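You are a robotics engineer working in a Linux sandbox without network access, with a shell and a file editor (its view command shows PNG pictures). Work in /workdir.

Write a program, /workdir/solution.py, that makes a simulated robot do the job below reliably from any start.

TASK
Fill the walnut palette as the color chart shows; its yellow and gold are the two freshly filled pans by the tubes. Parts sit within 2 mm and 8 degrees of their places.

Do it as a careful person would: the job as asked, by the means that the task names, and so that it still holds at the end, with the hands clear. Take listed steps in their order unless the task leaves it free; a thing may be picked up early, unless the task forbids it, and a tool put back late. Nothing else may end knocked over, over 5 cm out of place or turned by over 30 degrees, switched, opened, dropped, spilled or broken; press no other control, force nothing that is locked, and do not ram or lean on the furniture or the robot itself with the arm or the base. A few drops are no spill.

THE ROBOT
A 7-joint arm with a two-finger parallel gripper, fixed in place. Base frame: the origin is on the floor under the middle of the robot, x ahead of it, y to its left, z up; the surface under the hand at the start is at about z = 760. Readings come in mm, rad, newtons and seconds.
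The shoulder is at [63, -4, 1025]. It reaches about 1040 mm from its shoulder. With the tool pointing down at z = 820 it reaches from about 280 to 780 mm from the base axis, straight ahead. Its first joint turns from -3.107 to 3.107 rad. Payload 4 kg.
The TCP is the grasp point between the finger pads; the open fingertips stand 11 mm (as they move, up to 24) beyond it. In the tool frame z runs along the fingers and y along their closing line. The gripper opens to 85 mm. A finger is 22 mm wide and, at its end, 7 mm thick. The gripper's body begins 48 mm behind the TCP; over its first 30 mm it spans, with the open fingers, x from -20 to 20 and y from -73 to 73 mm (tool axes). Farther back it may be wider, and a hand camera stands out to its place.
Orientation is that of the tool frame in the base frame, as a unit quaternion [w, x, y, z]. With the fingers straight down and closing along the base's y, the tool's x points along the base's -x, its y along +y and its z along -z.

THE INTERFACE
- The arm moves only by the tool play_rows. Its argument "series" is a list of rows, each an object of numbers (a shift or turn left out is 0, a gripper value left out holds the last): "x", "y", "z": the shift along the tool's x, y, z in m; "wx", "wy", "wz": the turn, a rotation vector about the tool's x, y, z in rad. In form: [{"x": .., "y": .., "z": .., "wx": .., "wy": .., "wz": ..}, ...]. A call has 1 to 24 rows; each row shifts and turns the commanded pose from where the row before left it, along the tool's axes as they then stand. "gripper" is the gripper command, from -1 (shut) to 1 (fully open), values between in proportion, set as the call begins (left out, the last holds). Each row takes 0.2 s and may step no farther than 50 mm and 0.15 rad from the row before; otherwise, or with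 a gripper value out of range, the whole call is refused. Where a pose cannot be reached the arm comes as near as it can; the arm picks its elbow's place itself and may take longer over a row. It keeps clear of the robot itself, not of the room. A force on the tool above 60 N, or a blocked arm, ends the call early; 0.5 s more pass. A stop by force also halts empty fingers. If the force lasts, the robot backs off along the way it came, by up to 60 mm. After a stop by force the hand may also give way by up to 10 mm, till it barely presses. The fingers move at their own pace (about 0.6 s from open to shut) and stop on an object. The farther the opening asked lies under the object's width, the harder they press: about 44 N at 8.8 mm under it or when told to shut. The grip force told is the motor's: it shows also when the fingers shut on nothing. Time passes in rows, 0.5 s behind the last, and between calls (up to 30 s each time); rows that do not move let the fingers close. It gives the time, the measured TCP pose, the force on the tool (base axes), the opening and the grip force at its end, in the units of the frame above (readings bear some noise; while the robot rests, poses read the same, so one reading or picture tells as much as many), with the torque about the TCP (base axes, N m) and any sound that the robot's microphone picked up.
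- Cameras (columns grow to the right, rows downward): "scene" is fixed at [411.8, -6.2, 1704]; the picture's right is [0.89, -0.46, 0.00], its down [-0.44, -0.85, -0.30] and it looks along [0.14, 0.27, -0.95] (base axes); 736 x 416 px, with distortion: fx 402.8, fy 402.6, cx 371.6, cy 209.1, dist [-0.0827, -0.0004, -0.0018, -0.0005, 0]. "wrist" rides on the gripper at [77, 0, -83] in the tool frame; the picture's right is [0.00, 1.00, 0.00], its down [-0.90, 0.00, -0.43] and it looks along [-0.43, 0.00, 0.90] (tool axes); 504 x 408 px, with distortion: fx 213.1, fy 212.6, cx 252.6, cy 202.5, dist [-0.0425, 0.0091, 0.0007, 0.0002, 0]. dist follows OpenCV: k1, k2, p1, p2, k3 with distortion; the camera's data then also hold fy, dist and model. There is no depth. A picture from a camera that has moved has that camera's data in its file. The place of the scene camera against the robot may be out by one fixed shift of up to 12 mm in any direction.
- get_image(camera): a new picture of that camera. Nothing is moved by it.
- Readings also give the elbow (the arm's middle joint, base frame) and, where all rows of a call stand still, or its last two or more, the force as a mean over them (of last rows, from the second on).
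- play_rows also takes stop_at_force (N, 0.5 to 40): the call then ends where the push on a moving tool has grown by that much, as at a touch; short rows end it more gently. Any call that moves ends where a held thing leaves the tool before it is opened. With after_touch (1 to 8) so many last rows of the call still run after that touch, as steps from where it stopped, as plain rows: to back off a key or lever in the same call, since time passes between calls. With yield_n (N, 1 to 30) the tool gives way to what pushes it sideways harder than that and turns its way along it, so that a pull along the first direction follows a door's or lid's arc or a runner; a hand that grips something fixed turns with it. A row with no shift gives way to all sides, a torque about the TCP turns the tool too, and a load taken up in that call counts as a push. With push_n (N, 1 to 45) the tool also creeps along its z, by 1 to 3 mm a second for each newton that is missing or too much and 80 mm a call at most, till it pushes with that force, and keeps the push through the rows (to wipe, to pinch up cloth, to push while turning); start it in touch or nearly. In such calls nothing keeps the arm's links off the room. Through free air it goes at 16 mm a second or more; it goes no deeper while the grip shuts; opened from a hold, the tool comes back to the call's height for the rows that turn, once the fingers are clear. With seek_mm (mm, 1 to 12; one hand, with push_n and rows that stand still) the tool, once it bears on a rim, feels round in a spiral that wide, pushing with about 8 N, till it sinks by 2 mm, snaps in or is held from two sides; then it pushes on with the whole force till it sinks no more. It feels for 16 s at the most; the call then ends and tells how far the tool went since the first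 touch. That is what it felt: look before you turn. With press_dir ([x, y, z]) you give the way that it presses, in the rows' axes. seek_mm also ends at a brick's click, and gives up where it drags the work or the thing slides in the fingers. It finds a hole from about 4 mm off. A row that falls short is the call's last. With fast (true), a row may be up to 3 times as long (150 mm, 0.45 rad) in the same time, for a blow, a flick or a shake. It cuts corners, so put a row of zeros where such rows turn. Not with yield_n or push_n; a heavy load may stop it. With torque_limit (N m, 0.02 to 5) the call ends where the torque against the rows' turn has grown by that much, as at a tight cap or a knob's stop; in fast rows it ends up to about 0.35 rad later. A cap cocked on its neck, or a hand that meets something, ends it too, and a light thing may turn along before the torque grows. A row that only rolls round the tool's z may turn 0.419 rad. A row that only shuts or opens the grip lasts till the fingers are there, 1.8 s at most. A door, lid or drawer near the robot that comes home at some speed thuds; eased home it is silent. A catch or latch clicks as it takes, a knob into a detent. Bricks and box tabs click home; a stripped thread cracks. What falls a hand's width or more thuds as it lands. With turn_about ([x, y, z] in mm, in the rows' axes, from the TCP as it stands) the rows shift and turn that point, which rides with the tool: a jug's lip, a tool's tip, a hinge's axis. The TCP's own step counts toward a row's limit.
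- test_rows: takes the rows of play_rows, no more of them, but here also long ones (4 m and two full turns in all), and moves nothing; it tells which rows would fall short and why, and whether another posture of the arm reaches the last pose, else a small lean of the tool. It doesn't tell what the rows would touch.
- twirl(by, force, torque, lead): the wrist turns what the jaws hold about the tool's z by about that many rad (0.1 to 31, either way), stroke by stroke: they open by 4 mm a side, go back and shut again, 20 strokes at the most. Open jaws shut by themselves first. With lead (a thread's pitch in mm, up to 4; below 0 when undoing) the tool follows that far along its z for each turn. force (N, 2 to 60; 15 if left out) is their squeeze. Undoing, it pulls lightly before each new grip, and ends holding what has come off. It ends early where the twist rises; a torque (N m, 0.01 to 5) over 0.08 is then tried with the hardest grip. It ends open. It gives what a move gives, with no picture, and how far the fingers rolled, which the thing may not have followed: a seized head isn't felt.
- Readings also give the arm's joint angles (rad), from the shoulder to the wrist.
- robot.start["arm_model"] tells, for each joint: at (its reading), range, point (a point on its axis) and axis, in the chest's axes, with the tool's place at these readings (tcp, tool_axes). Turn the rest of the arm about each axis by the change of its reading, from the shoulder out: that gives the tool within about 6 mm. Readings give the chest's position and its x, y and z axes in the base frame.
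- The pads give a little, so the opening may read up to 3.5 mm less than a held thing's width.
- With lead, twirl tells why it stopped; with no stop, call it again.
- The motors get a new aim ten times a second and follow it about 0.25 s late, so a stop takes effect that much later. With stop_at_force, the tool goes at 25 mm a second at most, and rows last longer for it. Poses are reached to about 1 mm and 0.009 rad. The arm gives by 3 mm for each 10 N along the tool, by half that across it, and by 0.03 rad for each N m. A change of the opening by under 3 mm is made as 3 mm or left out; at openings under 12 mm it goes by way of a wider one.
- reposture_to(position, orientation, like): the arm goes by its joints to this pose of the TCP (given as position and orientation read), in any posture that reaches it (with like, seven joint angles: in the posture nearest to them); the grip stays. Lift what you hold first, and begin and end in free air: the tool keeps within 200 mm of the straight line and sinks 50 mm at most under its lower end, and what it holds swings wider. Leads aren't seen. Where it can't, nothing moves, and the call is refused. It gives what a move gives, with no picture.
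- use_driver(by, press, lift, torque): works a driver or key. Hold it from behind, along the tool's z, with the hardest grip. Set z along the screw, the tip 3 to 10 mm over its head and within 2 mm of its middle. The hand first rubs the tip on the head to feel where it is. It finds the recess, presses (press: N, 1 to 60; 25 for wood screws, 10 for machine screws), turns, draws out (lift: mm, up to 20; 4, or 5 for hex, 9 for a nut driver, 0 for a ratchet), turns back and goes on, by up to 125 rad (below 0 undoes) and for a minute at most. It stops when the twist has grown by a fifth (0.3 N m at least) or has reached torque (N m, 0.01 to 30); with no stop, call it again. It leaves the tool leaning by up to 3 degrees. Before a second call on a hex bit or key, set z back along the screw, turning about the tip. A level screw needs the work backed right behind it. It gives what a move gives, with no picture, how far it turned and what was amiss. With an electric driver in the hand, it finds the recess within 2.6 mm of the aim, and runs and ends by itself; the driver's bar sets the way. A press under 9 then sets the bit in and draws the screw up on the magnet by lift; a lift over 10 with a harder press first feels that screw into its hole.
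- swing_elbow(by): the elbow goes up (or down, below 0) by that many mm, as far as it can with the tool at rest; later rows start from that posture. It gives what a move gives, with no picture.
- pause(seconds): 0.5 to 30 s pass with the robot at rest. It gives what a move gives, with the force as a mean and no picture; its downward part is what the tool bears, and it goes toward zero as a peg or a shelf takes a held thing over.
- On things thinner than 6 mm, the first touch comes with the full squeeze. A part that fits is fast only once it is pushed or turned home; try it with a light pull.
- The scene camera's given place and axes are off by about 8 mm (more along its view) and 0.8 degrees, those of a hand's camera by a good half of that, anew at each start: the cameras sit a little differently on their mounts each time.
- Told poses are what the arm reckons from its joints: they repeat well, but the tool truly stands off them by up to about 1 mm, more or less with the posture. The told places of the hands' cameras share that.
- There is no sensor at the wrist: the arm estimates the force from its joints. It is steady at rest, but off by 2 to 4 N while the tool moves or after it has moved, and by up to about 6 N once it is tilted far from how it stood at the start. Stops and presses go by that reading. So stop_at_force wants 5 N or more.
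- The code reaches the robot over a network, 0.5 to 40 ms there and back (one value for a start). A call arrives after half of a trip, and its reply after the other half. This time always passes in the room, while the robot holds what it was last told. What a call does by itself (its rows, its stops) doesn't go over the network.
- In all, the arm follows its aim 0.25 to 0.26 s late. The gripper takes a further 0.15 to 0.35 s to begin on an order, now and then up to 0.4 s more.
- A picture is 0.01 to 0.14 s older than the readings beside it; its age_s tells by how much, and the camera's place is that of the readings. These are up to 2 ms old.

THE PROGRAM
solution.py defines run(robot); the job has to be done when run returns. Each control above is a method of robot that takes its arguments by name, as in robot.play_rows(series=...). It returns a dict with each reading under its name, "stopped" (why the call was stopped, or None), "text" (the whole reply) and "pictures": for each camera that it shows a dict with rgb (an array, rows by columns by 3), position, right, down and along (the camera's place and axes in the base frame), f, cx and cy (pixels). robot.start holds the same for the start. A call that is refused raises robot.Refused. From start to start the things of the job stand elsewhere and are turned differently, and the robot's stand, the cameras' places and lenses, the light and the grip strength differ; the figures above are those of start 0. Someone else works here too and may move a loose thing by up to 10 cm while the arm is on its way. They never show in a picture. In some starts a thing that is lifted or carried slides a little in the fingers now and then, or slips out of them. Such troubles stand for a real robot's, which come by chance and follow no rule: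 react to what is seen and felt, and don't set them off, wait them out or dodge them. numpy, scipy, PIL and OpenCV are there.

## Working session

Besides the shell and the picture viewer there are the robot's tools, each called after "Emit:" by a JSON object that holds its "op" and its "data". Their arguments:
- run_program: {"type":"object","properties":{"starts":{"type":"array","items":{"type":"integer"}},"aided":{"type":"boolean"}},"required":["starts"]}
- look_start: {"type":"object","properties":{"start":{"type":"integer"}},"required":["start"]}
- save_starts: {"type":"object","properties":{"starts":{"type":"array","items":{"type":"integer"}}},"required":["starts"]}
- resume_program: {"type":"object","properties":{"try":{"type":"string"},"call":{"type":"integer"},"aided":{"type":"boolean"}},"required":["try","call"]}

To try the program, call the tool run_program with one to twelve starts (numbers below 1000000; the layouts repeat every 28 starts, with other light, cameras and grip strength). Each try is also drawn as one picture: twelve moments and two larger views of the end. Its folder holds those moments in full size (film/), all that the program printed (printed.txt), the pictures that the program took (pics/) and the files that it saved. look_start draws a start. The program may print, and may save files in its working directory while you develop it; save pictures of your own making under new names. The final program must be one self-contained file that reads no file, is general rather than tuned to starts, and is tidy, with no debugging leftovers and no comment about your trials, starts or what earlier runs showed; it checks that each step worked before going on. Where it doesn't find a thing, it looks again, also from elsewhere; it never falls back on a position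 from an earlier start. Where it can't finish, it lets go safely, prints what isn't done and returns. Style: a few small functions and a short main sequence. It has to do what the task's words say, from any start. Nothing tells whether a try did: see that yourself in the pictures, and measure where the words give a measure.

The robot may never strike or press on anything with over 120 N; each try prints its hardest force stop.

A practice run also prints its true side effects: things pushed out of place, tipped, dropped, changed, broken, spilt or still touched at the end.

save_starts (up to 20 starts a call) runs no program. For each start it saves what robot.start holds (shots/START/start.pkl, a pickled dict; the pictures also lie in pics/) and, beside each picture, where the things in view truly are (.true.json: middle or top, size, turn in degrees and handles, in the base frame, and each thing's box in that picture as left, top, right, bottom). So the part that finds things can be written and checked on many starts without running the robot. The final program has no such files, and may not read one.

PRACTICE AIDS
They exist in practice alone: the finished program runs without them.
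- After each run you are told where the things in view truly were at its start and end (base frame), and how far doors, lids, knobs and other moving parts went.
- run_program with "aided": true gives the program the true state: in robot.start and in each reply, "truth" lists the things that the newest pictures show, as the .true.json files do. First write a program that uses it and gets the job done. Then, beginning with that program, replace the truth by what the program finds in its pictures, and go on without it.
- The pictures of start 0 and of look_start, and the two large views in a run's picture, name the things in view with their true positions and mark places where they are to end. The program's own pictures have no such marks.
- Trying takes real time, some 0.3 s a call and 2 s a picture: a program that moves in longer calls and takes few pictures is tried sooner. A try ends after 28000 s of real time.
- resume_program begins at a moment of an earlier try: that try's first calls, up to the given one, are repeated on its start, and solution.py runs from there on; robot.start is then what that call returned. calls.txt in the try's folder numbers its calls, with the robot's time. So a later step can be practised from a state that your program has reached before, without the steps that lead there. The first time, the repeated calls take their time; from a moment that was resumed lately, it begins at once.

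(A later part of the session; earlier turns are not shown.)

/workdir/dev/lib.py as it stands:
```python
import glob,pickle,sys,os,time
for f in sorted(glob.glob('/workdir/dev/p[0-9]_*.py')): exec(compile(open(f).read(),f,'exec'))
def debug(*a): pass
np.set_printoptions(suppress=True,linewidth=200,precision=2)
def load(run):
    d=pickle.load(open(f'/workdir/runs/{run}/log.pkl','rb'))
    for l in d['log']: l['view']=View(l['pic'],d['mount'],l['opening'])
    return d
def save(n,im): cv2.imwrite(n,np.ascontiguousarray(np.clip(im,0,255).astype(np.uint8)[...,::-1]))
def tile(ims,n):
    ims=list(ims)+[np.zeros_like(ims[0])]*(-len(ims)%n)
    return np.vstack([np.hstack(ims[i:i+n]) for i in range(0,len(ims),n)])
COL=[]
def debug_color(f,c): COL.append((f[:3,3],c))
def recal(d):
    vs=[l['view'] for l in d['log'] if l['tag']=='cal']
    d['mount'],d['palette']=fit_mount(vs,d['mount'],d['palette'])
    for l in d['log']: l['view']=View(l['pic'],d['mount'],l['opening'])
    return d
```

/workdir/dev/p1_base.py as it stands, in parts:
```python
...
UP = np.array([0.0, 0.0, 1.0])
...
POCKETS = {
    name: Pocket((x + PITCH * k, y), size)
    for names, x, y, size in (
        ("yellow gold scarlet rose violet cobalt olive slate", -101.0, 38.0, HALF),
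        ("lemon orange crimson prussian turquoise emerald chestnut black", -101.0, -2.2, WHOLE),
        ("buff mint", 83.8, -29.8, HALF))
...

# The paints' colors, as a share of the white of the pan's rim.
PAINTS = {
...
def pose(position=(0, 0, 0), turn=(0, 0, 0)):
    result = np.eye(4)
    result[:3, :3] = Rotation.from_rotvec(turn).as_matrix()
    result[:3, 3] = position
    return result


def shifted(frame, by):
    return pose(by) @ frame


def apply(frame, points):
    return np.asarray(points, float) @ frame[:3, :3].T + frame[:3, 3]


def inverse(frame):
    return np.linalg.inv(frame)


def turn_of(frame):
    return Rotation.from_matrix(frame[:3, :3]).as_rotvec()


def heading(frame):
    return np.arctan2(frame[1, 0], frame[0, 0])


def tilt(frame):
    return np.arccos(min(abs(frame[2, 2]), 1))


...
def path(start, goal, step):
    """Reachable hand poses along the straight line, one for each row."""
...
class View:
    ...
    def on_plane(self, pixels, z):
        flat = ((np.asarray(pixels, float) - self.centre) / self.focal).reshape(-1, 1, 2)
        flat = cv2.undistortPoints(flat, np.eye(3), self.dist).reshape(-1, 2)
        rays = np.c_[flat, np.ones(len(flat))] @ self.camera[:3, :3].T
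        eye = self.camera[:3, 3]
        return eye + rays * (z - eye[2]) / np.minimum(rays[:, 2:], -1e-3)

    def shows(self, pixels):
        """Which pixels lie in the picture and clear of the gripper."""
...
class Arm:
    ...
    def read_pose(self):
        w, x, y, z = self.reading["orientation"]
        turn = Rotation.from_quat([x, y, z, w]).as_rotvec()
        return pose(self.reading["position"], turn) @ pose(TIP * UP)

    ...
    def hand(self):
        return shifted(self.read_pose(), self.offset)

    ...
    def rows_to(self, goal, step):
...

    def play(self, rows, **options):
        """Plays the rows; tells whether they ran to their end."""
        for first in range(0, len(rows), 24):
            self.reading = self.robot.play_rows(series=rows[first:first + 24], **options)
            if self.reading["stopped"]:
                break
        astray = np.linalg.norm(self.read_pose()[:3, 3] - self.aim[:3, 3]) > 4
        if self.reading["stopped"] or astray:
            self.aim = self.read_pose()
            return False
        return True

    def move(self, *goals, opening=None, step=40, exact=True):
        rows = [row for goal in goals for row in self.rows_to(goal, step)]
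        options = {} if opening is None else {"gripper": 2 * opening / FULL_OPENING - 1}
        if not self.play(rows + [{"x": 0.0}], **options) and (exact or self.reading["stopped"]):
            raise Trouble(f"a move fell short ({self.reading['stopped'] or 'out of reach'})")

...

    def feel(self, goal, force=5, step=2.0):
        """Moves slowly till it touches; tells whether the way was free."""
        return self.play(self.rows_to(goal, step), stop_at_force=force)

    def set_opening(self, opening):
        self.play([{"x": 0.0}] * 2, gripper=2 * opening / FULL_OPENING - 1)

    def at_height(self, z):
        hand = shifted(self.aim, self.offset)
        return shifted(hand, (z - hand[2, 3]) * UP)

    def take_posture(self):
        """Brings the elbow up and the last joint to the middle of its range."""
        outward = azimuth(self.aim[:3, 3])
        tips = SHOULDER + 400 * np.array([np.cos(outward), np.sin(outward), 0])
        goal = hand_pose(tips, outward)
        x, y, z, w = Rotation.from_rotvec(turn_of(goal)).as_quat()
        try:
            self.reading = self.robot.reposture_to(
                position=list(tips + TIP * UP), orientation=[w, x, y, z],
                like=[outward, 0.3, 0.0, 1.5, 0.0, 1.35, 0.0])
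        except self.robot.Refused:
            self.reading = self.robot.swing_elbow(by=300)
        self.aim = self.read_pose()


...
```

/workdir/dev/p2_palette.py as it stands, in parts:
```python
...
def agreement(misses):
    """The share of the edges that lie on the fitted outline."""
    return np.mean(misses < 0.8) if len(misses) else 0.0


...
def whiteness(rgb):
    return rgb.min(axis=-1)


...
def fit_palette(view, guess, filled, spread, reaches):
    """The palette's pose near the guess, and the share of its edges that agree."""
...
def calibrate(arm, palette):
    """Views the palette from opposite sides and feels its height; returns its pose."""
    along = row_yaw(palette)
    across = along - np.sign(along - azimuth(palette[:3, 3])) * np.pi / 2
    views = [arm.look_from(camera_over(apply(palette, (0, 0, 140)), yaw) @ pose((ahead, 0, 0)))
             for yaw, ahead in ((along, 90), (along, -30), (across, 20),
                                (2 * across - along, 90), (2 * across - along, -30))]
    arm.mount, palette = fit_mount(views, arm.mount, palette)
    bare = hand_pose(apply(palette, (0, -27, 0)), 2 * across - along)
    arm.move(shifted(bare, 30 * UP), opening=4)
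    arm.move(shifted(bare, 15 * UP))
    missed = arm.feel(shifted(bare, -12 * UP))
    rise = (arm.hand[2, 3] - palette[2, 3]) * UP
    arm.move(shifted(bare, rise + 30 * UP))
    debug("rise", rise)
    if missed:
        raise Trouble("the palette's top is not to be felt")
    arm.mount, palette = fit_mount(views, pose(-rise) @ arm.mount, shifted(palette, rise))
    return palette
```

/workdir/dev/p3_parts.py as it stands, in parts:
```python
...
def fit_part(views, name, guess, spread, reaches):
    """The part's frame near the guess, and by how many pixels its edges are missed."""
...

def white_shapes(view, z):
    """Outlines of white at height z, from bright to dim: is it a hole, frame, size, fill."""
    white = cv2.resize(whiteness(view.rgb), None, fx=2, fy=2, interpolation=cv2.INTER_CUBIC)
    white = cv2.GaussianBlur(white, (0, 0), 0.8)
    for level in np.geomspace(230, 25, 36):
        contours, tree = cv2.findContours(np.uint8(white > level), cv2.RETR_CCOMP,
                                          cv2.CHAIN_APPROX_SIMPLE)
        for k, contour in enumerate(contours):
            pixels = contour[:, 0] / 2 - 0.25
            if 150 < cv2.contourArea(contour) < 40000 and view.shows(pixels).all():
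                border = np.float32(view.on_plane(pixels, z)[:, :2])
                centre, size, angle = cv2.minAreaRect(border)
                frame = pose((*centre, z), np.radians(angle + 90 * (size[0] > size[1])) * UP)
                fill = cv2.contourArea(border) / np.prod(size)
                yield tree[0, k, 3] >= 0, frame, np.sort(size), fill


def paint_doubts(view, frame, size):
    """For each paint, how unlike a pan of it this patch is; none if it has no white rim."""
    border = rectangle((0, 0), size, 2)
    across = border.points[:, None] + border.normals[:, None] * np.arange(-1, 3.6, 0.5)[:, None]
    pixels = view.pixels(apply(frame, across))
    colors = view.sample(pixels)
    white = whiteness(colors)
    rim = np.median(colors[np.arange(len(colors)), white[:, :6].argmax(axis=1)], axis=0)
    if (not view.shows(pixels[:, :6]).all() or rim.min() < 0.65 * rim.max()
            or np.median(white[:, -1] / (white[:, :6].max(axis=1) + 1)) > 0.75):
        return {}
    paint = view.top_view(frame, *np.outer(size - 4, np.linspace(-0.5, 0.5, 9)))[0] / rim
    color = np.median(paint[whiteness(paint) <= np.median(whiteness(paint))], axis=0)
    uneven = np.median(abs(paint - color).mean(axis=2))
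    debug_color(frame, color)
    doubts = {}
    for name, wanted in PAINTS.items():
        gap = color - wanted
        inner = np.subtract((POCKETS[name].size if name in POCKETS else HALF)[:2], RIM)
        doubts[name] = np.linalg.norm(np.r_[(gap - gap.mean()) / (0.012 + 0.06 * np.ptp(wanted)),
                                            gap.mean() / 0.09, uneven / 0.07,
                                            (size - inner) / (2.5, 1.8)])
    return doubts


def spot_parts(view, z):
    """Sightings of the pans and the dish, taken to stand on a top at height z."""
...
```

```bash
cd /workdir/dev; cat > /tmp/s1.py <<'E'
exec(open('/workdir/dev/lib.py').read())
d=load('011_start13')
ims=[cv2.resize(d['log'][i]['view'].rgb,None,fx=1.3,fy=1.3) for i in (55,66,77,89)]
save('/tmp/a.png',tile(ims,2))
for i in (55,66,77,89,150):
    v=d['log'][i]['view']; COL.clear()
    s=spot_parts(v,d['palette'][2,3]-16)
    print(i,[(x.name,round(x.doubt,1),x.frame[:2,3].round()) for x in s])
    print([(c[0].round(),c[1].round(2)) for c in COL])
    print([(t['name'],t['centre'],t['tilt']) for t in d['log'][i]['truth'] or [] if 'slate' in t['name'] or 'dish' in t['name']])
E
python3 /tmp/s1.py
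```

```text
55 [('emerald', np.float64(1.8), array([238., 280.]))]
[(array([238., 280., 777.]), array([0.17, 0.52, 0.21], dtype=float32))]
[('slate half pan', [303.0, 246.0, 771.0], 0)]
66 [('prussian', np.float64(2.2), array([258., 323.])), ('emerald', np.float64(4.5), array([239., 279.]))]
[(array([258., 323., 777.]), array([0.23, 0.35, 0.73], dtype=float32)), (array([239., 279., 777.]), array([0.22, 0.67, 0.29], dtype=float32))]
[('slate half pan', [303.0, 246.0, 771.0], 0)]
77 [('emerald', np.float64(2.0), array([238., 280.]))]
[(array([238., 280., 777.]), array([0.19, 0.55, 0.23], dtype=float32))]
[('slate half pan', [303.0, 246.0, 771.0], 0)]
89 [('slate', np.float64(1.6), array([302., 247.])), ('emerald', np.float64(2.2), array([238., 280.]))]
[(array([302., 247., 777.]), array([0.54, 0.57, 0.61], dtype=float32)), (array([238., 280., 777.]), array([0.19, 0.56, 0.22], dtype=float32))]
[('slate half pan', [303.0, 246.0, 771.0], 0)]
150 []
[]
[('slate half pan', [549.0, 192.0, 782.0], 0)]
```

View /tmp/a.png

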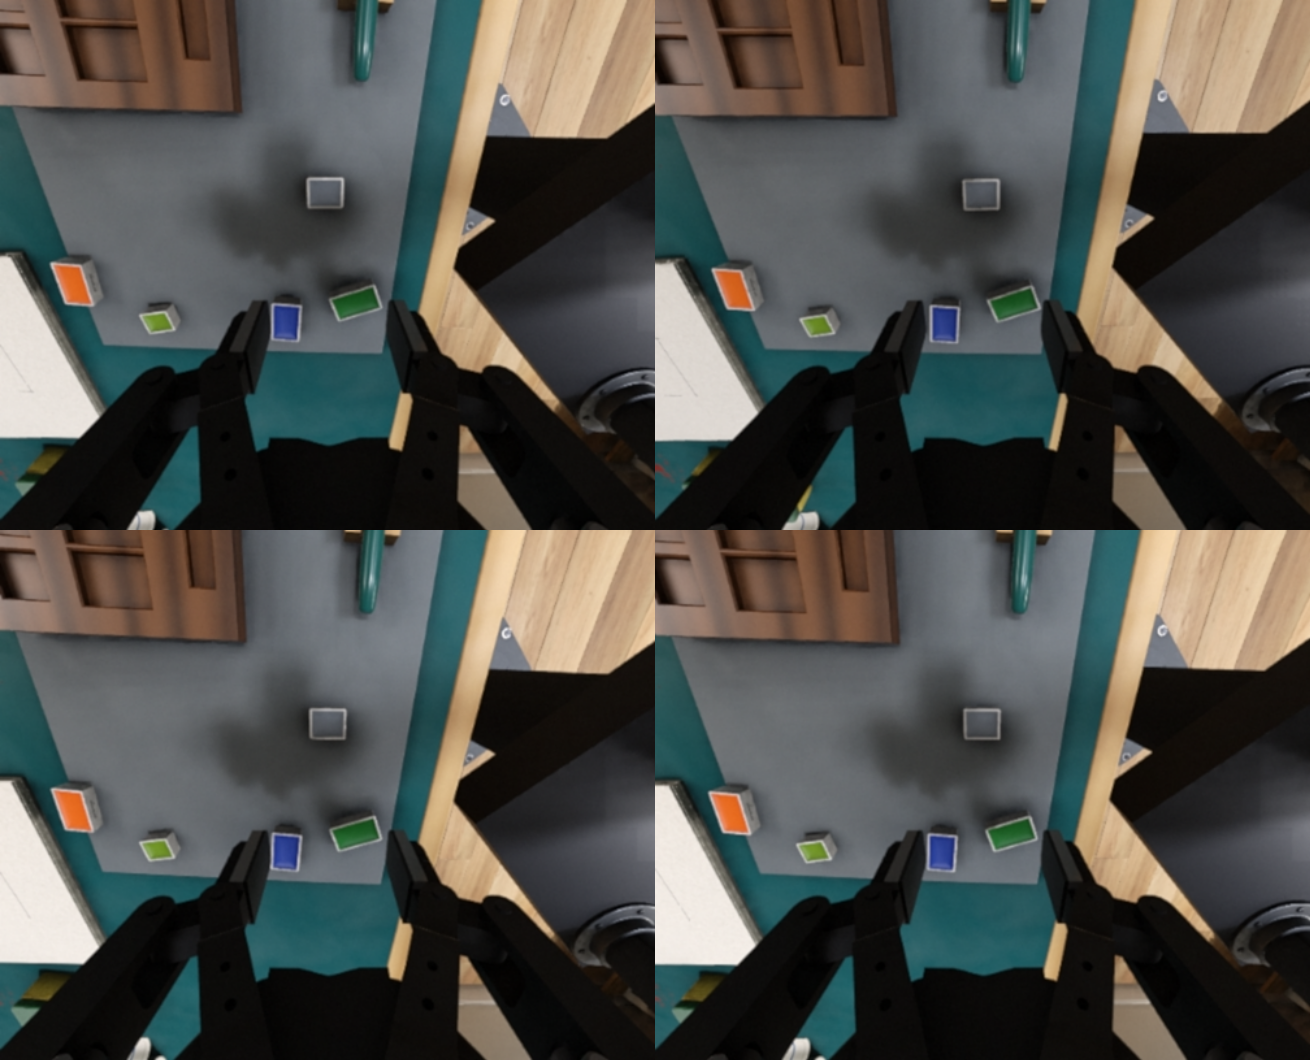

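```bash
cd /workdir/dev; python3 - <<'E'
import re
s=open('p3_parts.py').read()
old=s[s.index('def white_shapes'):s.index('def paint_doubts')]
new='''def white_masks(view):
    """What is white, from bright to dim and then against its surroundings, at double size."""
    white = cv2.resize(whiteness(view.rgb), None, fx=2, fy=2, interpolation=cv2.INTER_CUBIC)
    white = cv2.GaussianBlur(white, (0, 0), 0.8)
    around = cv2.GaussianBlur(cv2.dilate(white, np.ones((21, 21))), (0, 0), 4)
    for level in np.geomspace(230, 25, 36):
        yield np.uint8(white > level)
    for share in np.arange(0.85, 0.5, -0.05):
        yield np.uint8(white > share * around)


def white_shapes(view, z):
    """Outlines of white at height z: is it a hole, its frame, its size and how full it is."""
    for mask in white_masks(view):
        contours, tree = cv2.findContours(mask, cv2.RETR_CCOMP, cv2.CHAIN_APPROX_SIMPLE)
        for k, contour in enumerate(contours):
            pixels = contour[:, 0] / 2 - 0.25
            if 150 < cv2.contourArea(contour) < 40000 and view.shows(pixels).all():
                border = np.float32(view.on_plane(pixels, z)[:, :2])
                centre, size, angle = cv2.minAreaRect(border)
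                frame = pose((*centre, z), np.radians(angle + 90 * (size[0] > size[1])) * UP)
                fill = cv2.contourArea(border) / np.prod(size)
                yield tree[0, k, 3] >= 0, frame, np.sort(size), fill


'''
open('p3_parts.py','w').write(s.replace(old,new))
E
python3 /tmp/s1.py | grep -v array\(\[0
cat > /tmp/s2.py <<'E'
exec(open('/workdir/dev/lib.py').read())
d=load('011_start13')
save('/tmp/a.png',tile([cv2.resize(d['log'][i]['view'].rgb,None,fx=1.3,fy=1.3) for i in (150,161,149,167)],2))
for i in (150,161):
  for hole,frame,size,fill in white_shapes(d['log'][i]['view'],776.5):
    if not hole and 30<size[0]<60 and size[1]<70: print(i,frame[:2,3].round(),size,round(fill,2))
print([(t['name'],t['centre'],t['tilt']) for t in d['log'][150]['truth']  if 'dish' in t['name']])
for r in ('011_start13','011_start6','011_start0'):
  d=load(r)
  for t in d['log'][-1]['truth']:
    if any(k in t['name'] for k in('brush','dish','palette')): print(t['name'],t['centre'],t['size'],t['yaw'],apply(inverse(d['palette']),t['centre']))
E
python3 /tmp/s2.py
```

```text
150 [431.  34.] [40.14 40.96] 0.11
150 [431.  34.] [40.77 41.19] 0.15
150 [431.  34.] [39.56 43.12] 0.78
161 [431.  35.] [39.18 42.54] 0.78
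161 [317.  31.] [32.1 51.8] 0.28
161 [431.  34.] [38.83 42.4 ] 0.12
161 [431.  35.] [40.88 40.99] 0.78
161 [431.  35.] [41.28 41.34] 0.78
[]grep: Unmatched [, [^, [:, [., or [=
Exception ignored on flushing sys.stdout:
BrokenPipeError: [Errno 32] Broken pipe
```

View /tmp/a.png

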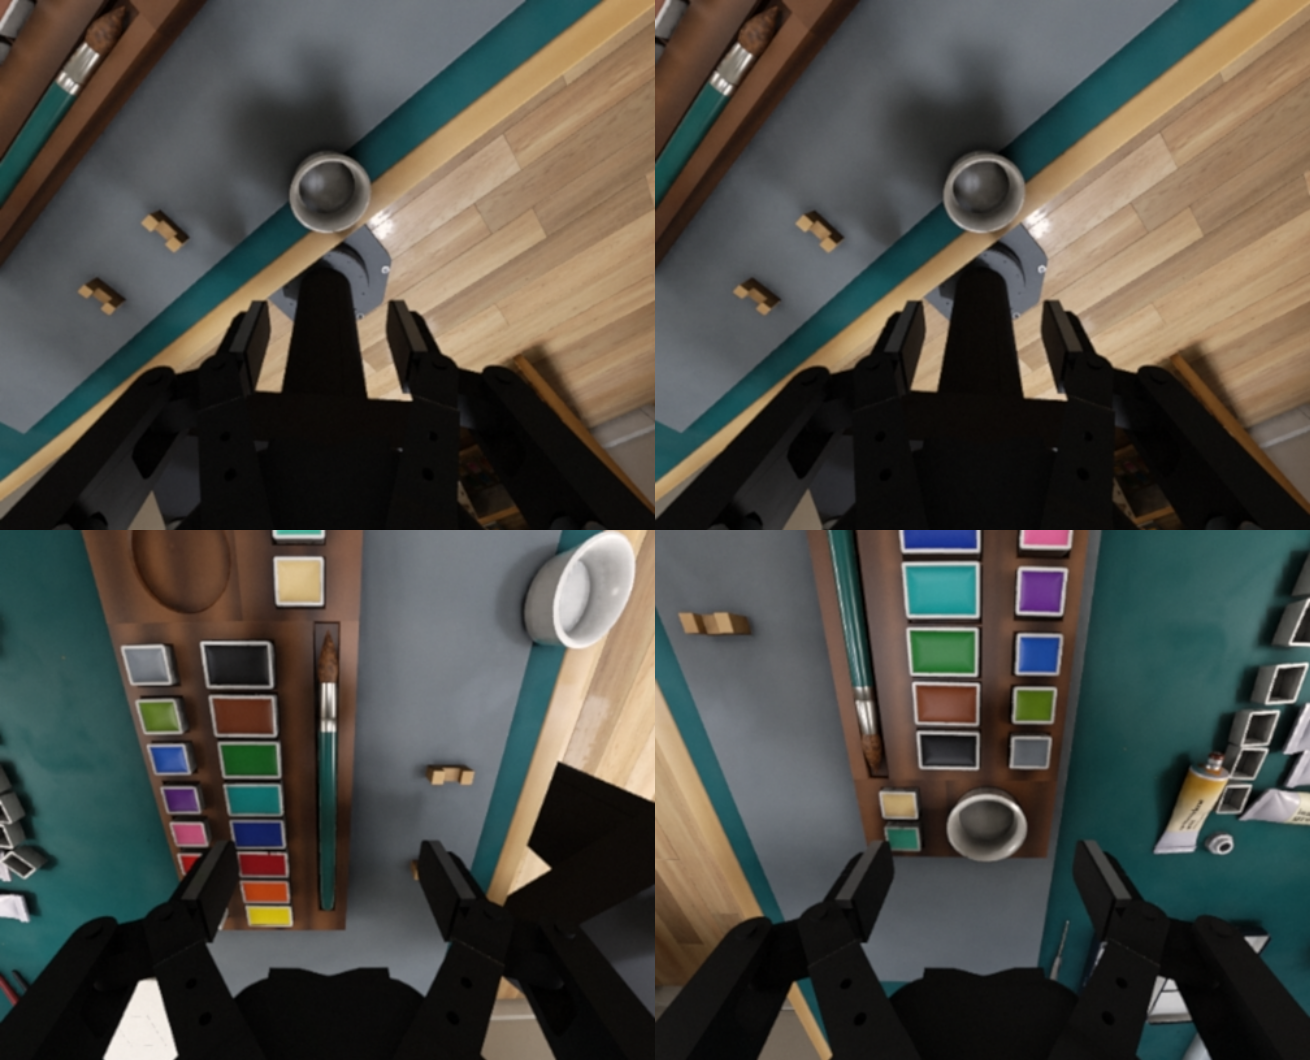

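```bash
cd /workdir/dev; python3 /tmp/s1.py | grep -v 'float32'; cat > /tmp/s2.py <<'E'
exec(open('/workdir/dev/lib.py').read())
for r in ('011_start13','011_start6','011_start0'):
  d=load(r)
  print([t['name'] for t in d['log'][-1]['truth']])
  seen={}
  for l in d['log']:
    for t in l['truth'] or []: seen[t['name']]=t
  for t in seen.values():
    if not 'pan' in t['name']: print(t,apply(inverse(d['palette']),t['centre']))
E
python3 /tmp/s2.py
```

```text
55 [('emerald', np.float64(1.8), array([238., 280.]))]
[('slate half pan', [303.0, 246.0, 771.0], 0)]
66 [('prussian', np.float64(2.2), array([258., 323.])), ('emerald', np.float64(4.5), array([239., 279.])), ('slate', np.float64(1.1), array([302., 247.]))]
[('slate half pan', [303.0, 246.0, 771.0], 0)]
77 [('emerald', np.float64(2.0), array([238., 280.])), ('slate', np.float64(2.1), array([302., 247.]))]
[('slate half pan', [303.0, 246.0, 771.0], 0)]
89 [('slate', np.float64(1.6), array([302., 247.])), ('emerald', np.float64(2.2), array([238., 280.]))]
[('slate half pan', [303.0, 246.0, 771.0], 0)]
150 [('dish', np.float64(5.3), array([432.,  34.]))]
[]
[('slate half pan', [549.0, 192.0, 782.0], 0)]
['arylide yellow deep half pan', 'quinacridone gold half pan', 'scarlet half pan', 'rose half pan', 'violet half pan', 'cobalt half pan', 'olive half pan', 'slate half pan', 'lemon whole pan', 'orange whole pan', 'crimson whole pan', 'prussian whole pan', 'turquoise whole pan', 'emerald whole pan', 'chestnut whole pan', 'black whole pan']
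['arylide yellow deep half pan', 'quinacridone gold half pan', 'scarlet half pan', 'rose half pan', 'violet half pan', 'cobalt half pan', 'olive half pan', 'slate half pan', 'lemon whole pan', 'orange whole pan', 'crimson whole pan', 'prussian whole pan', 'turquoise whole pan', 'emerald whole pan', 'chestnut whole pan', 'black whole pan']
['arylide yellow deep half pan', 'quinacridone gold half pan', 'scarlet half pan', 'rose half pan', 'violet half pan', 'cobalt half pan', 'olive half pan', 'slate half pan', 'lemon whole pan', 'orange whole pan', 'crimson whole pan', 'prussian whole pan', 'turquoise whole pan', 'emerald whole pan', 'chestnut whole pan', 'black whole pan']
```

```bash
cd /workdir/dev; cat > /tmp/s3.py <<'E'
exec(open('/workdir/dev/lib.py').read())
d=load('011_start13')
v=d['log'][55]['view']
for hole,frame,size,fill in white_shapes(v,776.5):
    if np.linalg.norm(frame[:2,3]-(302,247))<8: print(hole,size,round(fill,2),{k:round(x,1) for k,x in paint_doubts(v,frame,size).items() if x<6} if hole else '')
w=whiteness(v.rgb)[133:164,233:268]
np.set_printoptions(linewidth=250)
print(w[::2].astype(int))
E
python3 /tmp/s3.py
```

```text
False [ 8.43 19.66] 0.12 
False [11.52 18.83] 0.15 
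False [13.54 19.03] 0.16 
False [14.32 19.34] 0.18 
False [15.06 19.58] 0.21 
False [15.57 19.62] 0.24 
False [15.97 19.74] 0.27 
False [16.08 20.09] 0.3 
False [16.42 20.14] 0.53 
False [16.75 20.27] 0.94 
True [ 9.06 15.78] 0.57 {'slate': np.float64(4.4)}
True [ 6.51 15.91] 0.49 {}
True [ 3.17 15.07] 0.64 {'slate': np.float64(5.3)}
True [33.87 35.84] 0.48 {}
True [24.5  34.29] 0.44 {}
True [21.05 32.27] 0.4 {}
True [18.89 30.62] 0.35 {}
False [5.52 6.21] 0.83 
False [14.7 18.7] 0.1 
True [36.62 46.46] 0.63 {}
False [6.56 6.92] 0.89 
False [15.22 19.21] 0.13 
True [28.93 34.07] 0.87 {}
False [7.6  7.96] 0.88 
False [15.73 19.26] 0.18 
True [27.48 32.16] 0.9 {}
False [16.12 19.37] 0.48 
True [26.57 31.66] 0.9 {}
False [16.45 19.61] 0.94 
True [14.09 16.47] 0.54 {'slate': np.float64(1.5)}
True [25.88 30.53] 0.91 {}
False [16.46 19.81] 0.96 
True [13.4  16.01] 0.46 {'slate': np.float64(1.6)}
True [25.05 29.85] 0.92 {}
False [16.81 20.01] 0.96 
True [13.57 15.28] 0.27 {'slate': np.float64(2.0), 'empty': np.float64(5.9)}
True [24.36 29.22] 0.92 {}
[[ 54  53  54  55  57  58  57  57  58  58  58  58  57  58  61  63  63  63  64  65  66  68  70  72  74  74  77  79  82  84  85  86  88  89  90]
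 [ 49  47  46  49  58  66  66  64  63  60  60  61  61  63  64  66  66  67  66  64  65  68  71  70  71  74  76  76  81  85  85  82  83  85  83]
 [ 44  40  61 112 149 160 163 165 167 167 167 169 170 171 174 182 187 189 188 184 182 180 180 180 179 182 182 183 185 188 175 122  82  77  76]
 [ 37  36  79 138 145 118 102 100  99  99 102 102 102 102 101 105 107 106 107 107 107 105 106 104 105 106 108 106 113 152 183 139  82  67  70]
 [ 35  33  75 135 147 116  93  89  88  87  86  89  90  92  93  92  92  94  95  94  94  93  93  92  92  92  91  87  95 142 182 138  75  58  62]
 [ 32  30  72 136 152 119  94  92  90  89  91  91  91  91  91  92  93  92  93  93  93  93  91  92  92  91  88  86  94 140 178 133  71  54  57]
 [ 28  28  71 135 154 119  92  89  89  91  90  91  90  89  90  92  92  93  93  92  92  93  91  90  89  88  87  84  96 142 170 122  65  52  53]
 [ 28  26  66 130 156 120  90  88  88  88  88  90  89  90  90  90  91  91  91  91  92  91  88  88  88  86  84  82  96 146 169 119  60  47  51]
 [ 30  27  58 120 157 123  89  85  86  87  87  86  86  87  88  87  88  87  87  88  88  85  85  85  84  82  81  78  96 144 160 110  55  44  47]
 [ 30  26  56 117 150 119  88  84  84  83  84  83  83  85  85  84  84  85  84  85  84  84  84  83  82  78  77  74  91 135 148 103  53  42  45]
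 [ 32  30  49 106 145 117  88  84  84  82  81  81  79  81  82  82  81  80  80  80  79  80  81  81  80  79  76  73  91 132 141  93  48  41  44]
 [ 36  34  52 106 144 117  88  81  79  77  76  74  73  74  74  74  74  73  73  71  73  73  73  72  72  71  72  70  86 124 130  82  42  39  43]
 [ 39  37  48  93 130 107  79  71  70  70  69  69  70  69  68  67  68  67  68  66  67  66  65  64  64  63  63  65  82 118 120  77  42  40  42]
 [ 42  42  46  75 110 112 101  97  97  97  96  93  93  94  94  92  91  91  91  91  90  90  91  92  92  92  92  92  96 100  83  52  41  43  44]
 [ 43  43  42  42  45  44  42  41  39  37  37  38  36  34  35  33  33  33  33  32  33  32  33  35  35  35  35  36  38  38  38  39  42  43  46]
 [ 47  45  44  43  42  42  41  41  39  40  40  37  36  36  36  34  32  34  33  32  31  30  32  32  33  34  34  35  36  38  39  40  43  44  46]]
```

```bash
cd /workdir/dev; python3 - <<'E'
s=open('p3_parts.py').read()
old=s[s.index('def white_masks'):s.index('def white_shapes')]
new='''def white_masks(view):
    """What is white, from bright to dim and then against its surroundings, at double size."""
    white = cv2.resize(whiteness(view.rgb), None, fx=2, fy=2, interpolation=cv2.INTER_CUBIC)
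    white = cv2.GaussianBlur(white, (0, 0), 0.8)
    for level in np.geomspace(230, 25, 36):
        yield np.uint8(white > level)
    for blur in (12, 5):
        around = cv2.GaussianBlur(white, (0, 0), blur)
        for factor in (1.3, 1.15, 1.05):
            yield np.uint8(white > factor * around + 2)


'''
open('p3_parts.py','w').write(s.replace(old,new))
E
python3 /tmp/s1.py | grep -v 'float32'
cat > /tmp/ev.py <<'E'
exec(open('/workdir/dev/lib.py').read())
from multiprocessing import Pool
import collections
def key(n):
    return 'yellow' if 'aryl' in n else 'gold' if 'quin' in n else n.split()[0]
def one(r):
    d=load(r); z=d['palette'][2,3]-16
    c=collections.Counter(); out=[];t0=time.time();n=0
    for i,l in enumerate(d['log']):
        v=l['view']
        if not l['truth'] or v.camera[2,3]-z>210 or v.camera[2,3]-z<140 or l['tag']=='cal' or v.camera[2,3]>1100: continue
        s=spot_parts(v,z);n+=1
        for t in l['truth']:
            k=key(t['name']); p=np.array(t['centre'])+(0,0,5)
            if k not in POCKETS or p[2]>z+12: continue
            px=v.pixels(p+np.array([[14,14,0],[-14,14,0],[14,-14,0],[-14,-14,0]]))
            ang=np.degrees(np.arctan2(np.linalg.norm(p[:2]-v.camera[:2,3]),v.camera[2,3]-p[2]))
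            if not v.shows(px).all() or ang>35: continue
            near=[x for x in s if np.linalg.norm(x.frame[:2,3]-p[:2])<9]
            ok=any(x.name==k for x in near)
            c['ok' if ok else 'wrong' if near else 'miss']+=1
            if not ok: out.append((i,k,round(ang),t['tilt'],[x.name for x in near]))
        for x in s:
            tt=[t for t in l['truth'] if key(t['name'])==x.name]
            if x.name in POCKETS and x.name not in('buff','mint') and x.doubt<3.5 and (not tt or np.linalg.norm(x.frame[:2,3]-tt[0]['centre'][:2])>25): out.append(('FALSE',i,x.name,round(x.doubt,1),apply(inverse(d['palette']),x.frame[:3,3])[:2].round()))
    return r,dict(c),out,round((time.time()-t0)/max(n,1),2)
runs=[os.path.basename(p) for p in sorted(glob.glob('/workdir/runs/009*')+glob.glob('/workdir/runs/010*'))]
with Pool(6) as P:
    for r in P.imap(one,runs): print(*r)
E
nproc; OMP_NUM_THREADS=1 python3 /tmp/ev.py | sed 's/np.float64//g' | cut -c1-400
```

```text
55 [('emerald', np.float64(1.8), array([238., 280.])), ('slate', np.float64(1.4), array([302., 247.]))]
[('slate half pan', [303.0, 246.0, 771.0], 0)]
66 [('prussian', np.float64(2.2), array([258., 323.])), ('emerald', np.float64(4.5), array([239., 279.])), ('slate', np.float64(1.1), array([302., 247.]))]
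[('slate half pan', [303.0, 246.0, 771.0], 0)]
77 [('emerald', np.float64(2.0), array([238., 280.])), ('slate', np.float64(2.0), array([302., 247.]))]
[('slate half pan', [303.0, 246.0, 771.0], 0)]
89 [('slate', np.float64(1.6), array([302., 247.])), ('emerald', np.float64(2.2), array([238., 280.]))]
[('slate half pan', [303.0, 246.0, 771.0], 0)]
150 [('dish', np.float64(4.2), array([433.,  35.])), ('dish', np.float64(3.3), array([433.,  35.]))]
[]
[('slate half pan', [549.0, 192.0, 782.0], 0)]
2
009_start10 {'ok': 21, 'miss': 1} [(25, 'emerald', 29, 28, [])] 0.82
009_start15 {'ok': 25} [] 0.73
009_start16 {'ok': 10, 'miss': 1} [(19, 'cobalt', 28, 36, [])] 0.58
009_start18 {'ok': 22, 'miss': 1, 'wrong': 1} [(19, 'cobalt', 28, 29, []), (21, 'slate', 29, 28, ['empty'])] 0.49
009_start2 {'ok': 21} [] 0.91
009_start22 {'ok': 18, 'miss': 1} [(17, 'olive', 34, 39, [])] 0.48
009_start23 {'ok': 13} [] 0.54
009_start27 {'ok': 32} [] 0.47
009_start3 {'ok': 22} [] 0.67
009_start7 {} [] 0.0
010_start11 {'ok': 19} [] 0.42
010_start12 {'ok': 19, 'miss': 1} [(12, 'prussian', 34, 0, [])] 0.53
010_start13 {'ok': 77} [] 0.57
010_start14 {'ok': 71, 'miss': 1} [('FALSE', 24, 'yellow', (2.7), array([-181.,   73.])), (35, 'violet', 35, 34, [])] 0.61
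010_start5 {'ok': 74} [] 0.55multiprocessing.pool.RemoteTraceback: 
"""
Traceback (most recent call last):
  File "/tmp/ev.py", line 7, in one
    d=load(r); z=d['palette'][2,3]-16
                 ~~~~~~~~~~~~^^^^^
TypeError: 'NoneType' object is not subscriptable
"""

The above exception was the direct cause of the following exception:

Traceback (most recent call last):
  File "/tmp/ev.py", line 29, in <module>
    for r in P.imap(one,runs): print(*r)
             ~~~~~~^^^^^^^^^^
TypeError: 'NoneType' object is not subscriptable
```

```bash
cd /workdir/dev; cat > /tmp/s4.py <<'E'
exec(open('/workdir/dev/lib.py').read())
for r in ('011_start13','011_start6','011_start0'):
  d=load(r); vs=[l['view'] for l in d['log'][-2:]]
  pal=d['palette']
  filled={n:PARTS[n].seat for n in PARTS}
  for v in vs:
    p2,sh=fit_palette(v,pal,filled,1.5,(2.9,1.5,1)); print(' pal',(inverse(pal)@p2)[:2,3],round(sh,2))
  out=[]
  for n in PARTS:
    place=pal@PARTS[n].seat
    f,m=fit_part(vs,n,place,PARTS[n].spread,(2.5,1.5,1))
    off=inverse(place)@f
    f2,m2=fit_part(vs,n,place,(2,2,.01,1e-4,1e-4,.05),(2.5,1.5,1))
    print(n,off[:3,3].round(1),np.degrees([tilt(off),heading(off)]).round(1),round(agreement(m),2),len(m),'|',(inverse(place)@f2)[:2,3].round(1),round(agreement(m2),2))
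E
python3 /tmp/s4.py; grep -h brush /workdir/runs/011_start{0,6}/debug.txt | cut -c1-120
```

```text
 pal [-0.55 -0.01] 0.79
 pal [-0.48 -0.26] 0.86
yellow [ 4.8 -1.6 13.2] [24.7 -5.2] 0.83 24 | [ 0.8 -0.1] 0.71
gold [ 1.7 -1.9 24.9] [49.1 30.4] 0.67 24 | [-0.5  1.7] 0.42
scarlet [-0.9  0.3  0.6] [ 1.7 -1. ] 1.0 48 | [-1.1  0.4] 0.92
rose [-0.9 -0.4  0.6] [1.5 0.2] 1.0 48 | [-1.1 -0.3] 0.83
violet [-1.  -0.6  0.5] [ 1.2 -0.3] 1.0 48 | [-1.  -0.5] 0.94
cobalt [0.  0.4 0.3] [1.4 0.1] 0.94 48 | [0.1 0.5] 0.92
olive [-0.7  0.3  0.3] [1.1 0.5] 1.0 48 | [-0.5  0.3] 1.0
slate [-0.   0.4  0.1] [1.5 0.7] 0.92 48 | [0.1 0.5] 0.85
lemon [-1.  -0.6 -1.5] [12.4 -0.8] 0.91 44 | [-0.9 -0.4] 0.95
orange [-0.8  0.2  0.7] [0.6 0.2] 1.0 65 | [-1.1  0.1] 0.98
crimson [-0.8 -0.3  0.6] [ 0.2 -0.8] 1.0 72 | [-1.  -0.5] 0.99
prussian [-0.8  0.1  0.5] [0.2 0.2] 1.0 72 | [-0.9  0.1] 1.0
turquoise [-0.9  0.   0.4] [0.7 0.4] 1.0 72 | [-0.9 -0. ] 1.0
emerald [-0.5 -0.4  0.3] [ 0.3 -0.1] 1.0 72 | [-0.4 -0.5] 1.0
chestnut [-0.7  0.2  0.2] [ 0.3 -0.9] 1.0 72 | [-0.7  0.2] 1.0
black [-0.4  0.2  0. ] [ 0.5 -0.7] 1.0 72 | [-0.4  0.2] 1.0
buff [-0.4 -0.4 -0.1] [ 2.2 -0.9] 0.98 48 | [-0.4 -0.4] 0.98
mint [-0.6 -0.8  0.5] [ 5.4 -0.2] 1.0 36 | [-0.6 -1. ] 1.0
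brush [-0.4 -0.8  0.9] [ 0.6 -0.2] 0.58 64 | [-0.5 -1.2] 0.56
dish [-0.  -0.7  1.2] [ 2.3 -0. ] 1.0 47 | [ 0.3 -0.6] 1.0
 pal [-0.  -0.1] 0.78
 pal [-0.24 -0.03] 0.85
yellow [0.6 0.2 3.9] [ 0.6 -0.4] 1.0 24 | [-0.5  0.7] 1.0
gold [0.5 0.3 3.6] [2.9 0.1] 1.0 24 | [0.1 0.7] 1.0
scarlet [ 0.3 -0.4  0.6] [ 1.7 -0.3] 1.0 41 | [ 0.1 -0.3] 0.93
rose [-0.1 -0.3  0.6] [ 1.5 -0.1] 0.98 48 | [-0.2 -0.2] 0.71
violet [-0.5  0.1  0.5] [ 1.  -0.4] 1.0 48 | [-0.5  0.2] 0.98
cobalt [-0.4  0.5  0.5] [0.9 0.2] 1.0 48 | [-0.4  0.6] 1.0
olive [ 0.  -0.1  0.4] [ 1.3 -0.4] 1.0 48 | [ 0.1 -0. ] 0.9
slate [-0.2 -0.4  0.4] [ 1.3 -0.1] 0.96 48 | [-0.  -0.4] 0.92
lemon [-0.4  1.1  1. ] [2.1 0.5] 1.0 36 | [-0.7  0.9] 1.0
orange [-0.4  1.   0.6] [0.6 0.2] 1.0 58 | [-0.6  0.9] 1.0
crimson [ 0.7 -0.1  0.5] [0.4 0.2] 1.0 72 | [ 0.5 -0.3] 1.0
prussian [-0.2 -0.   0.5] [ 0.4 -0.5] 1.0 72 | [-0.3 -0.1] 1.0
turquoise [ 0.1 -0.1  0.5] [ 0.9 -0.3] 1.0 72 | [ 0.1 -0.2] 1.0
emerald [-0.3  1.2  0.5] [ 0.5 -0.3] 1.0 72 | [-0.3  1. ] 1.0
chestnut [-0.4 -0.   0.4] [ 0.4 -0.1] 1.0 72 | [-0.4 -0.2] 0.97
black [ 0.3 -0.   0.3] [0.7 0.2] 1.0 72 | [ 0.4 -0.1] 1.0
buff [ 0.  -0.4  0.5] [ 1.8 -0.4] 1.0 48 | [ 0.4 -0.6] 0.96
mint [-0.2  0.2  0.7] [3.9 0.1] 1.0 34 | [-0.  -0.1] 1.0
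brush [0.4 0.1 0.9] [ 0.6 -0. ] 0.64 64 | [ 0.4 -0.3] 0.53
dish [ 0.1 -0.3  1.7] [1.2 0. ] 1.0 40 | [ 0.4 -0.2] 0.79
 pal [0.02 0.18] 0.77
 pal [-0.42 -0.08] 0.75
yellow [ 0.1 -0.3  3.1] [0.8 0. ] 1.0 24 | [-0.7  0.2] 0.96
gold [ 0.2 -0.4  2.8] [4.2 0.6] 1.0 24 | [0.  0.1] 1.0
scarlet [-0.7 -0.2  0.6] [ 1.6 -0.2] 1.0 37 | [-0.8 -0.1] 0.89
rose [-0.8 -0.6  0.7] [ 2.1 -0.5] 0.98 48 | [-0.9 -0.4] 0.73
violet [-0.8 -0.4  0.6] [1.8 0.1] 1.0 48 | [-0.8 -0.3] 0.75
cobalt [-1.4  0.8  0.5] [16.2  1.3] 0.6 48 | [-1.8  1. ] 0.27
olive [-0.5  0.1  0.4] [ 1.6 -0.1] 1.0 48 | [-0.4  0.2] 0.92
slate [-0.7 -0.2  0.2] [1.9 0.4] 0.94 35 | [-0.6 -0.2] 0.86
lemon [0.2 0.3 0.4] [2.5 0.4] 1.0 36 | [0.1 0.2] 1.0
orange [0.3 0.8 0.5] [ 0.4 -0.5] 1.0 55 | [0.2 0.7] 0.98
crimson [0.3 0.8 0.6] [0.3 0.2] 1.0 72 | [0.2 0.8] 1.0
prussian [-0.   0.8  0.5] [0.4 0.1] 1.0 72 | [-0.1  0.8] 1.0
turquoise [-0.2  2.5 -1.6] [ 2.3 -0.3] 0.68 72 | [-0.2  2.7] 0.56
emerald [-0.2  0.1  0.4] [ 0.1 -0.1] 1.0 72 | [-0.2  0. ] 1.0
chestnut [-0.4  0.8  0.3] [ 0.3 -0.7] 1.0 72 | [-0.3  0.7] 1.0
black [-0.3  0.9  0.2] [ 0.4 -0.4] 1.0 72 | [-0.2  0.8] 1.0
buff [-0.7  0.   0.7] [5.4 0.5] 1.0 37 | [-0.6 -0.2] 1.0
mint [-0.3  0.8  1.2] [ 1.6 -0.2] 1.0 24 | [0.1 0.3] 1.0
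brush [-0.6 -0.3  0.8] [ 0.5 -0.3] 0.41 64 | [-0.8 -0.6] 0.34
dish [0.3 0.6 1.8] [1.5 0. ] 1.0 40 | [0.7 0.9] 0.68
[37 p15] brush 0.93898404 [459. 154. 777.] -53.97170563492222
[471 p109] measure brush [457.1 154.5 763.7] 13.4 0.609375 64
[495 p120] brush 0.95063984 [458. 154. 777.] -54.23336865913954
[499 p122] measure brush [452.4 155.9 770.6] 0.1 0.625 64
[523 p133] brush 1.0151794 [425. 247. 777.] -45.25812227797809
[527 p135] measure brush [422.3 246.9 781.1] 0.3 0.9375 64
[527 p135] grip brush 0.0 [-12.   0.  -7.] True 3
[534 p136] drift brush -0.55 1.0 10
[536 p136] insert brush [ 0.2 -0.2 -6. ] [-0.2 -0.5 -0.4] [-2.  0.  3.]
[540 p137] seated brush [-0.5 -1.1] -0.2 0.625 32
[544 p139] measure brush [479.  289.9 787.9] 0.1 0.84375 64
[544 p139] grip brush 0.0 [-12.   0.  -7.] True 3
[556 p142] measure brush [478.6 290.  787.7] 0.2 0.875 64
[556 p142] grip brush 0.0 [-12.   0.  -7.] True 3
[569 p145] measure brush [478.6 290.1 787.3] 0.4 0.8125 64
[569 p145] grip brush 0.0 [-12.   0.  -7.] True 3
[582 p148] measure brush [479.6 291.  787.7] 0.3 0.765625 64
[582 p148] grip brush 0.0 [-12.   0.  -7.] True 3
[37 p15] brush 1.0651702 [324. -27. 777.] -90.06315359147486
[421 p101] measure brush [323.7 -25.5 782.6] 0.3 1.0 64
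[421 p101] grip brush 0.0 [-12.  -0.  -7.] True 3
[428 p102] drift brush 0.05 1.0 8
[430 p102] insert brush [ 0.   0.3 -6.6] [-0.8  0.1 -0.4] [ 2. -1.  5.]
[434 p103] seated brush [ 0.3 -0.6] -0.0 0.84375 32
```

```bash
cd /workdir/dev; cp -r /workdir/dev /workdir/dev_bak1; python3 - <<'E'
s=open('p1_base.py').read()
old=s[s.index('    def play(self'):s.index('    def move(self')]
new='''    def play(self, rows, **options):
        """Plays the rows; tells whether they ran to their end. The next rows mend what is missed."""
        for first in range(0, len(rows), 24):
            self.reading = self.robot.play_rows(series=rows[first:first + 24], **options)
            if self.reading["stopped"]:
                break
        reached = self.read_pose()
        miss = inverse(self.aim) @ reached
        self.aim[:3, 3] = reached[:3, 3]
        if np.linalg.norm(turn_of(miss)) > 0.03:
            self.aim = reached
        return not self.reading["stopped"] and np.linalg.norm(miss[:3, 3]) < 6

'''
s=s.replace(old,new)
old=s[s.index('    def feel(self'):s.index('    def set_opening')]
new='''    def feel(self, goal, forces=(5, 9), step=1.5):
        """Moves slowly till it touches, heeding a light touch only if a firmer one confirms it.

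        Tells how far short of the goal the hand has stopped.
        """
        for force in forces:
            free = self.play(self.rows_to(goal, step), stop_at_force=force)
            short = apply(inverse(self.hand), goal[:3, 3])[2]
            if free or short < 0.8:
                break
        return short

'''
s=s.replace(old,new)
old=s[s.index('    def at_height'):s.index('    def take_posture')]
s=s.replace(old,'')
s=s.replace('''# The paints' colors''','''WET = ("yellow", "gold")

# The paints' colors''')
open('p1_base.py','w').write(s)

s=open('p2_palette.py').read()
s=s.replace('''    missed = arm.feel(shifted(bare, -12 * UP))
    rise = (arm.hand[2, 3] - palette[2, 3]) * UP
''','''    short = arm.feel(shifted(bare, -12 * UP), forces=(5, 5), step=2.0)
    rise = (short - 12) * UP
''').replace('''    if missed:
''','''    if short < 1.5:
''')
open('p2_palette.py','w').write(s)
E
grep -h rise /workdir/runs/01[01]*/debug.txt | cut -c1-80; grep -h -A0 '!!' /workdir/runs/011_start6/debug.txt | head -1; sed -n 14,20p /workdir/runs/011_start6/calls.txt | cut -c1-400
```

```text
rise [0.         0.         0.64281828]
rise [0.         0.         1.52602171]
rise [0.         0.         0.19386664]
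rise [0.         0.         0.62666072]
rise [0.        0.        0.1419565]
rise [0.         0.         0.69945525]
rise [0.         0.         0.31097838]
[17 p5] rise [0.         0.         0.11527804]
[17 p5] rise [0.         0.         0.51713628]
[17 p5] rise [0.         0.         0.44587283]
[16 p5]   !! play_rows stopped in row 9: the force on the tool changed by as much as was asked; the commanded pose now lies on the row's line, as far along as the tool got
14 27.3 s play_rows
15 28.2 s play_rows
16 30.6 s play_rows
17 31.5 s play_rows
18 35.5 s play_rows
19 35.5 s get_image
20 37.6 s play_rows
```

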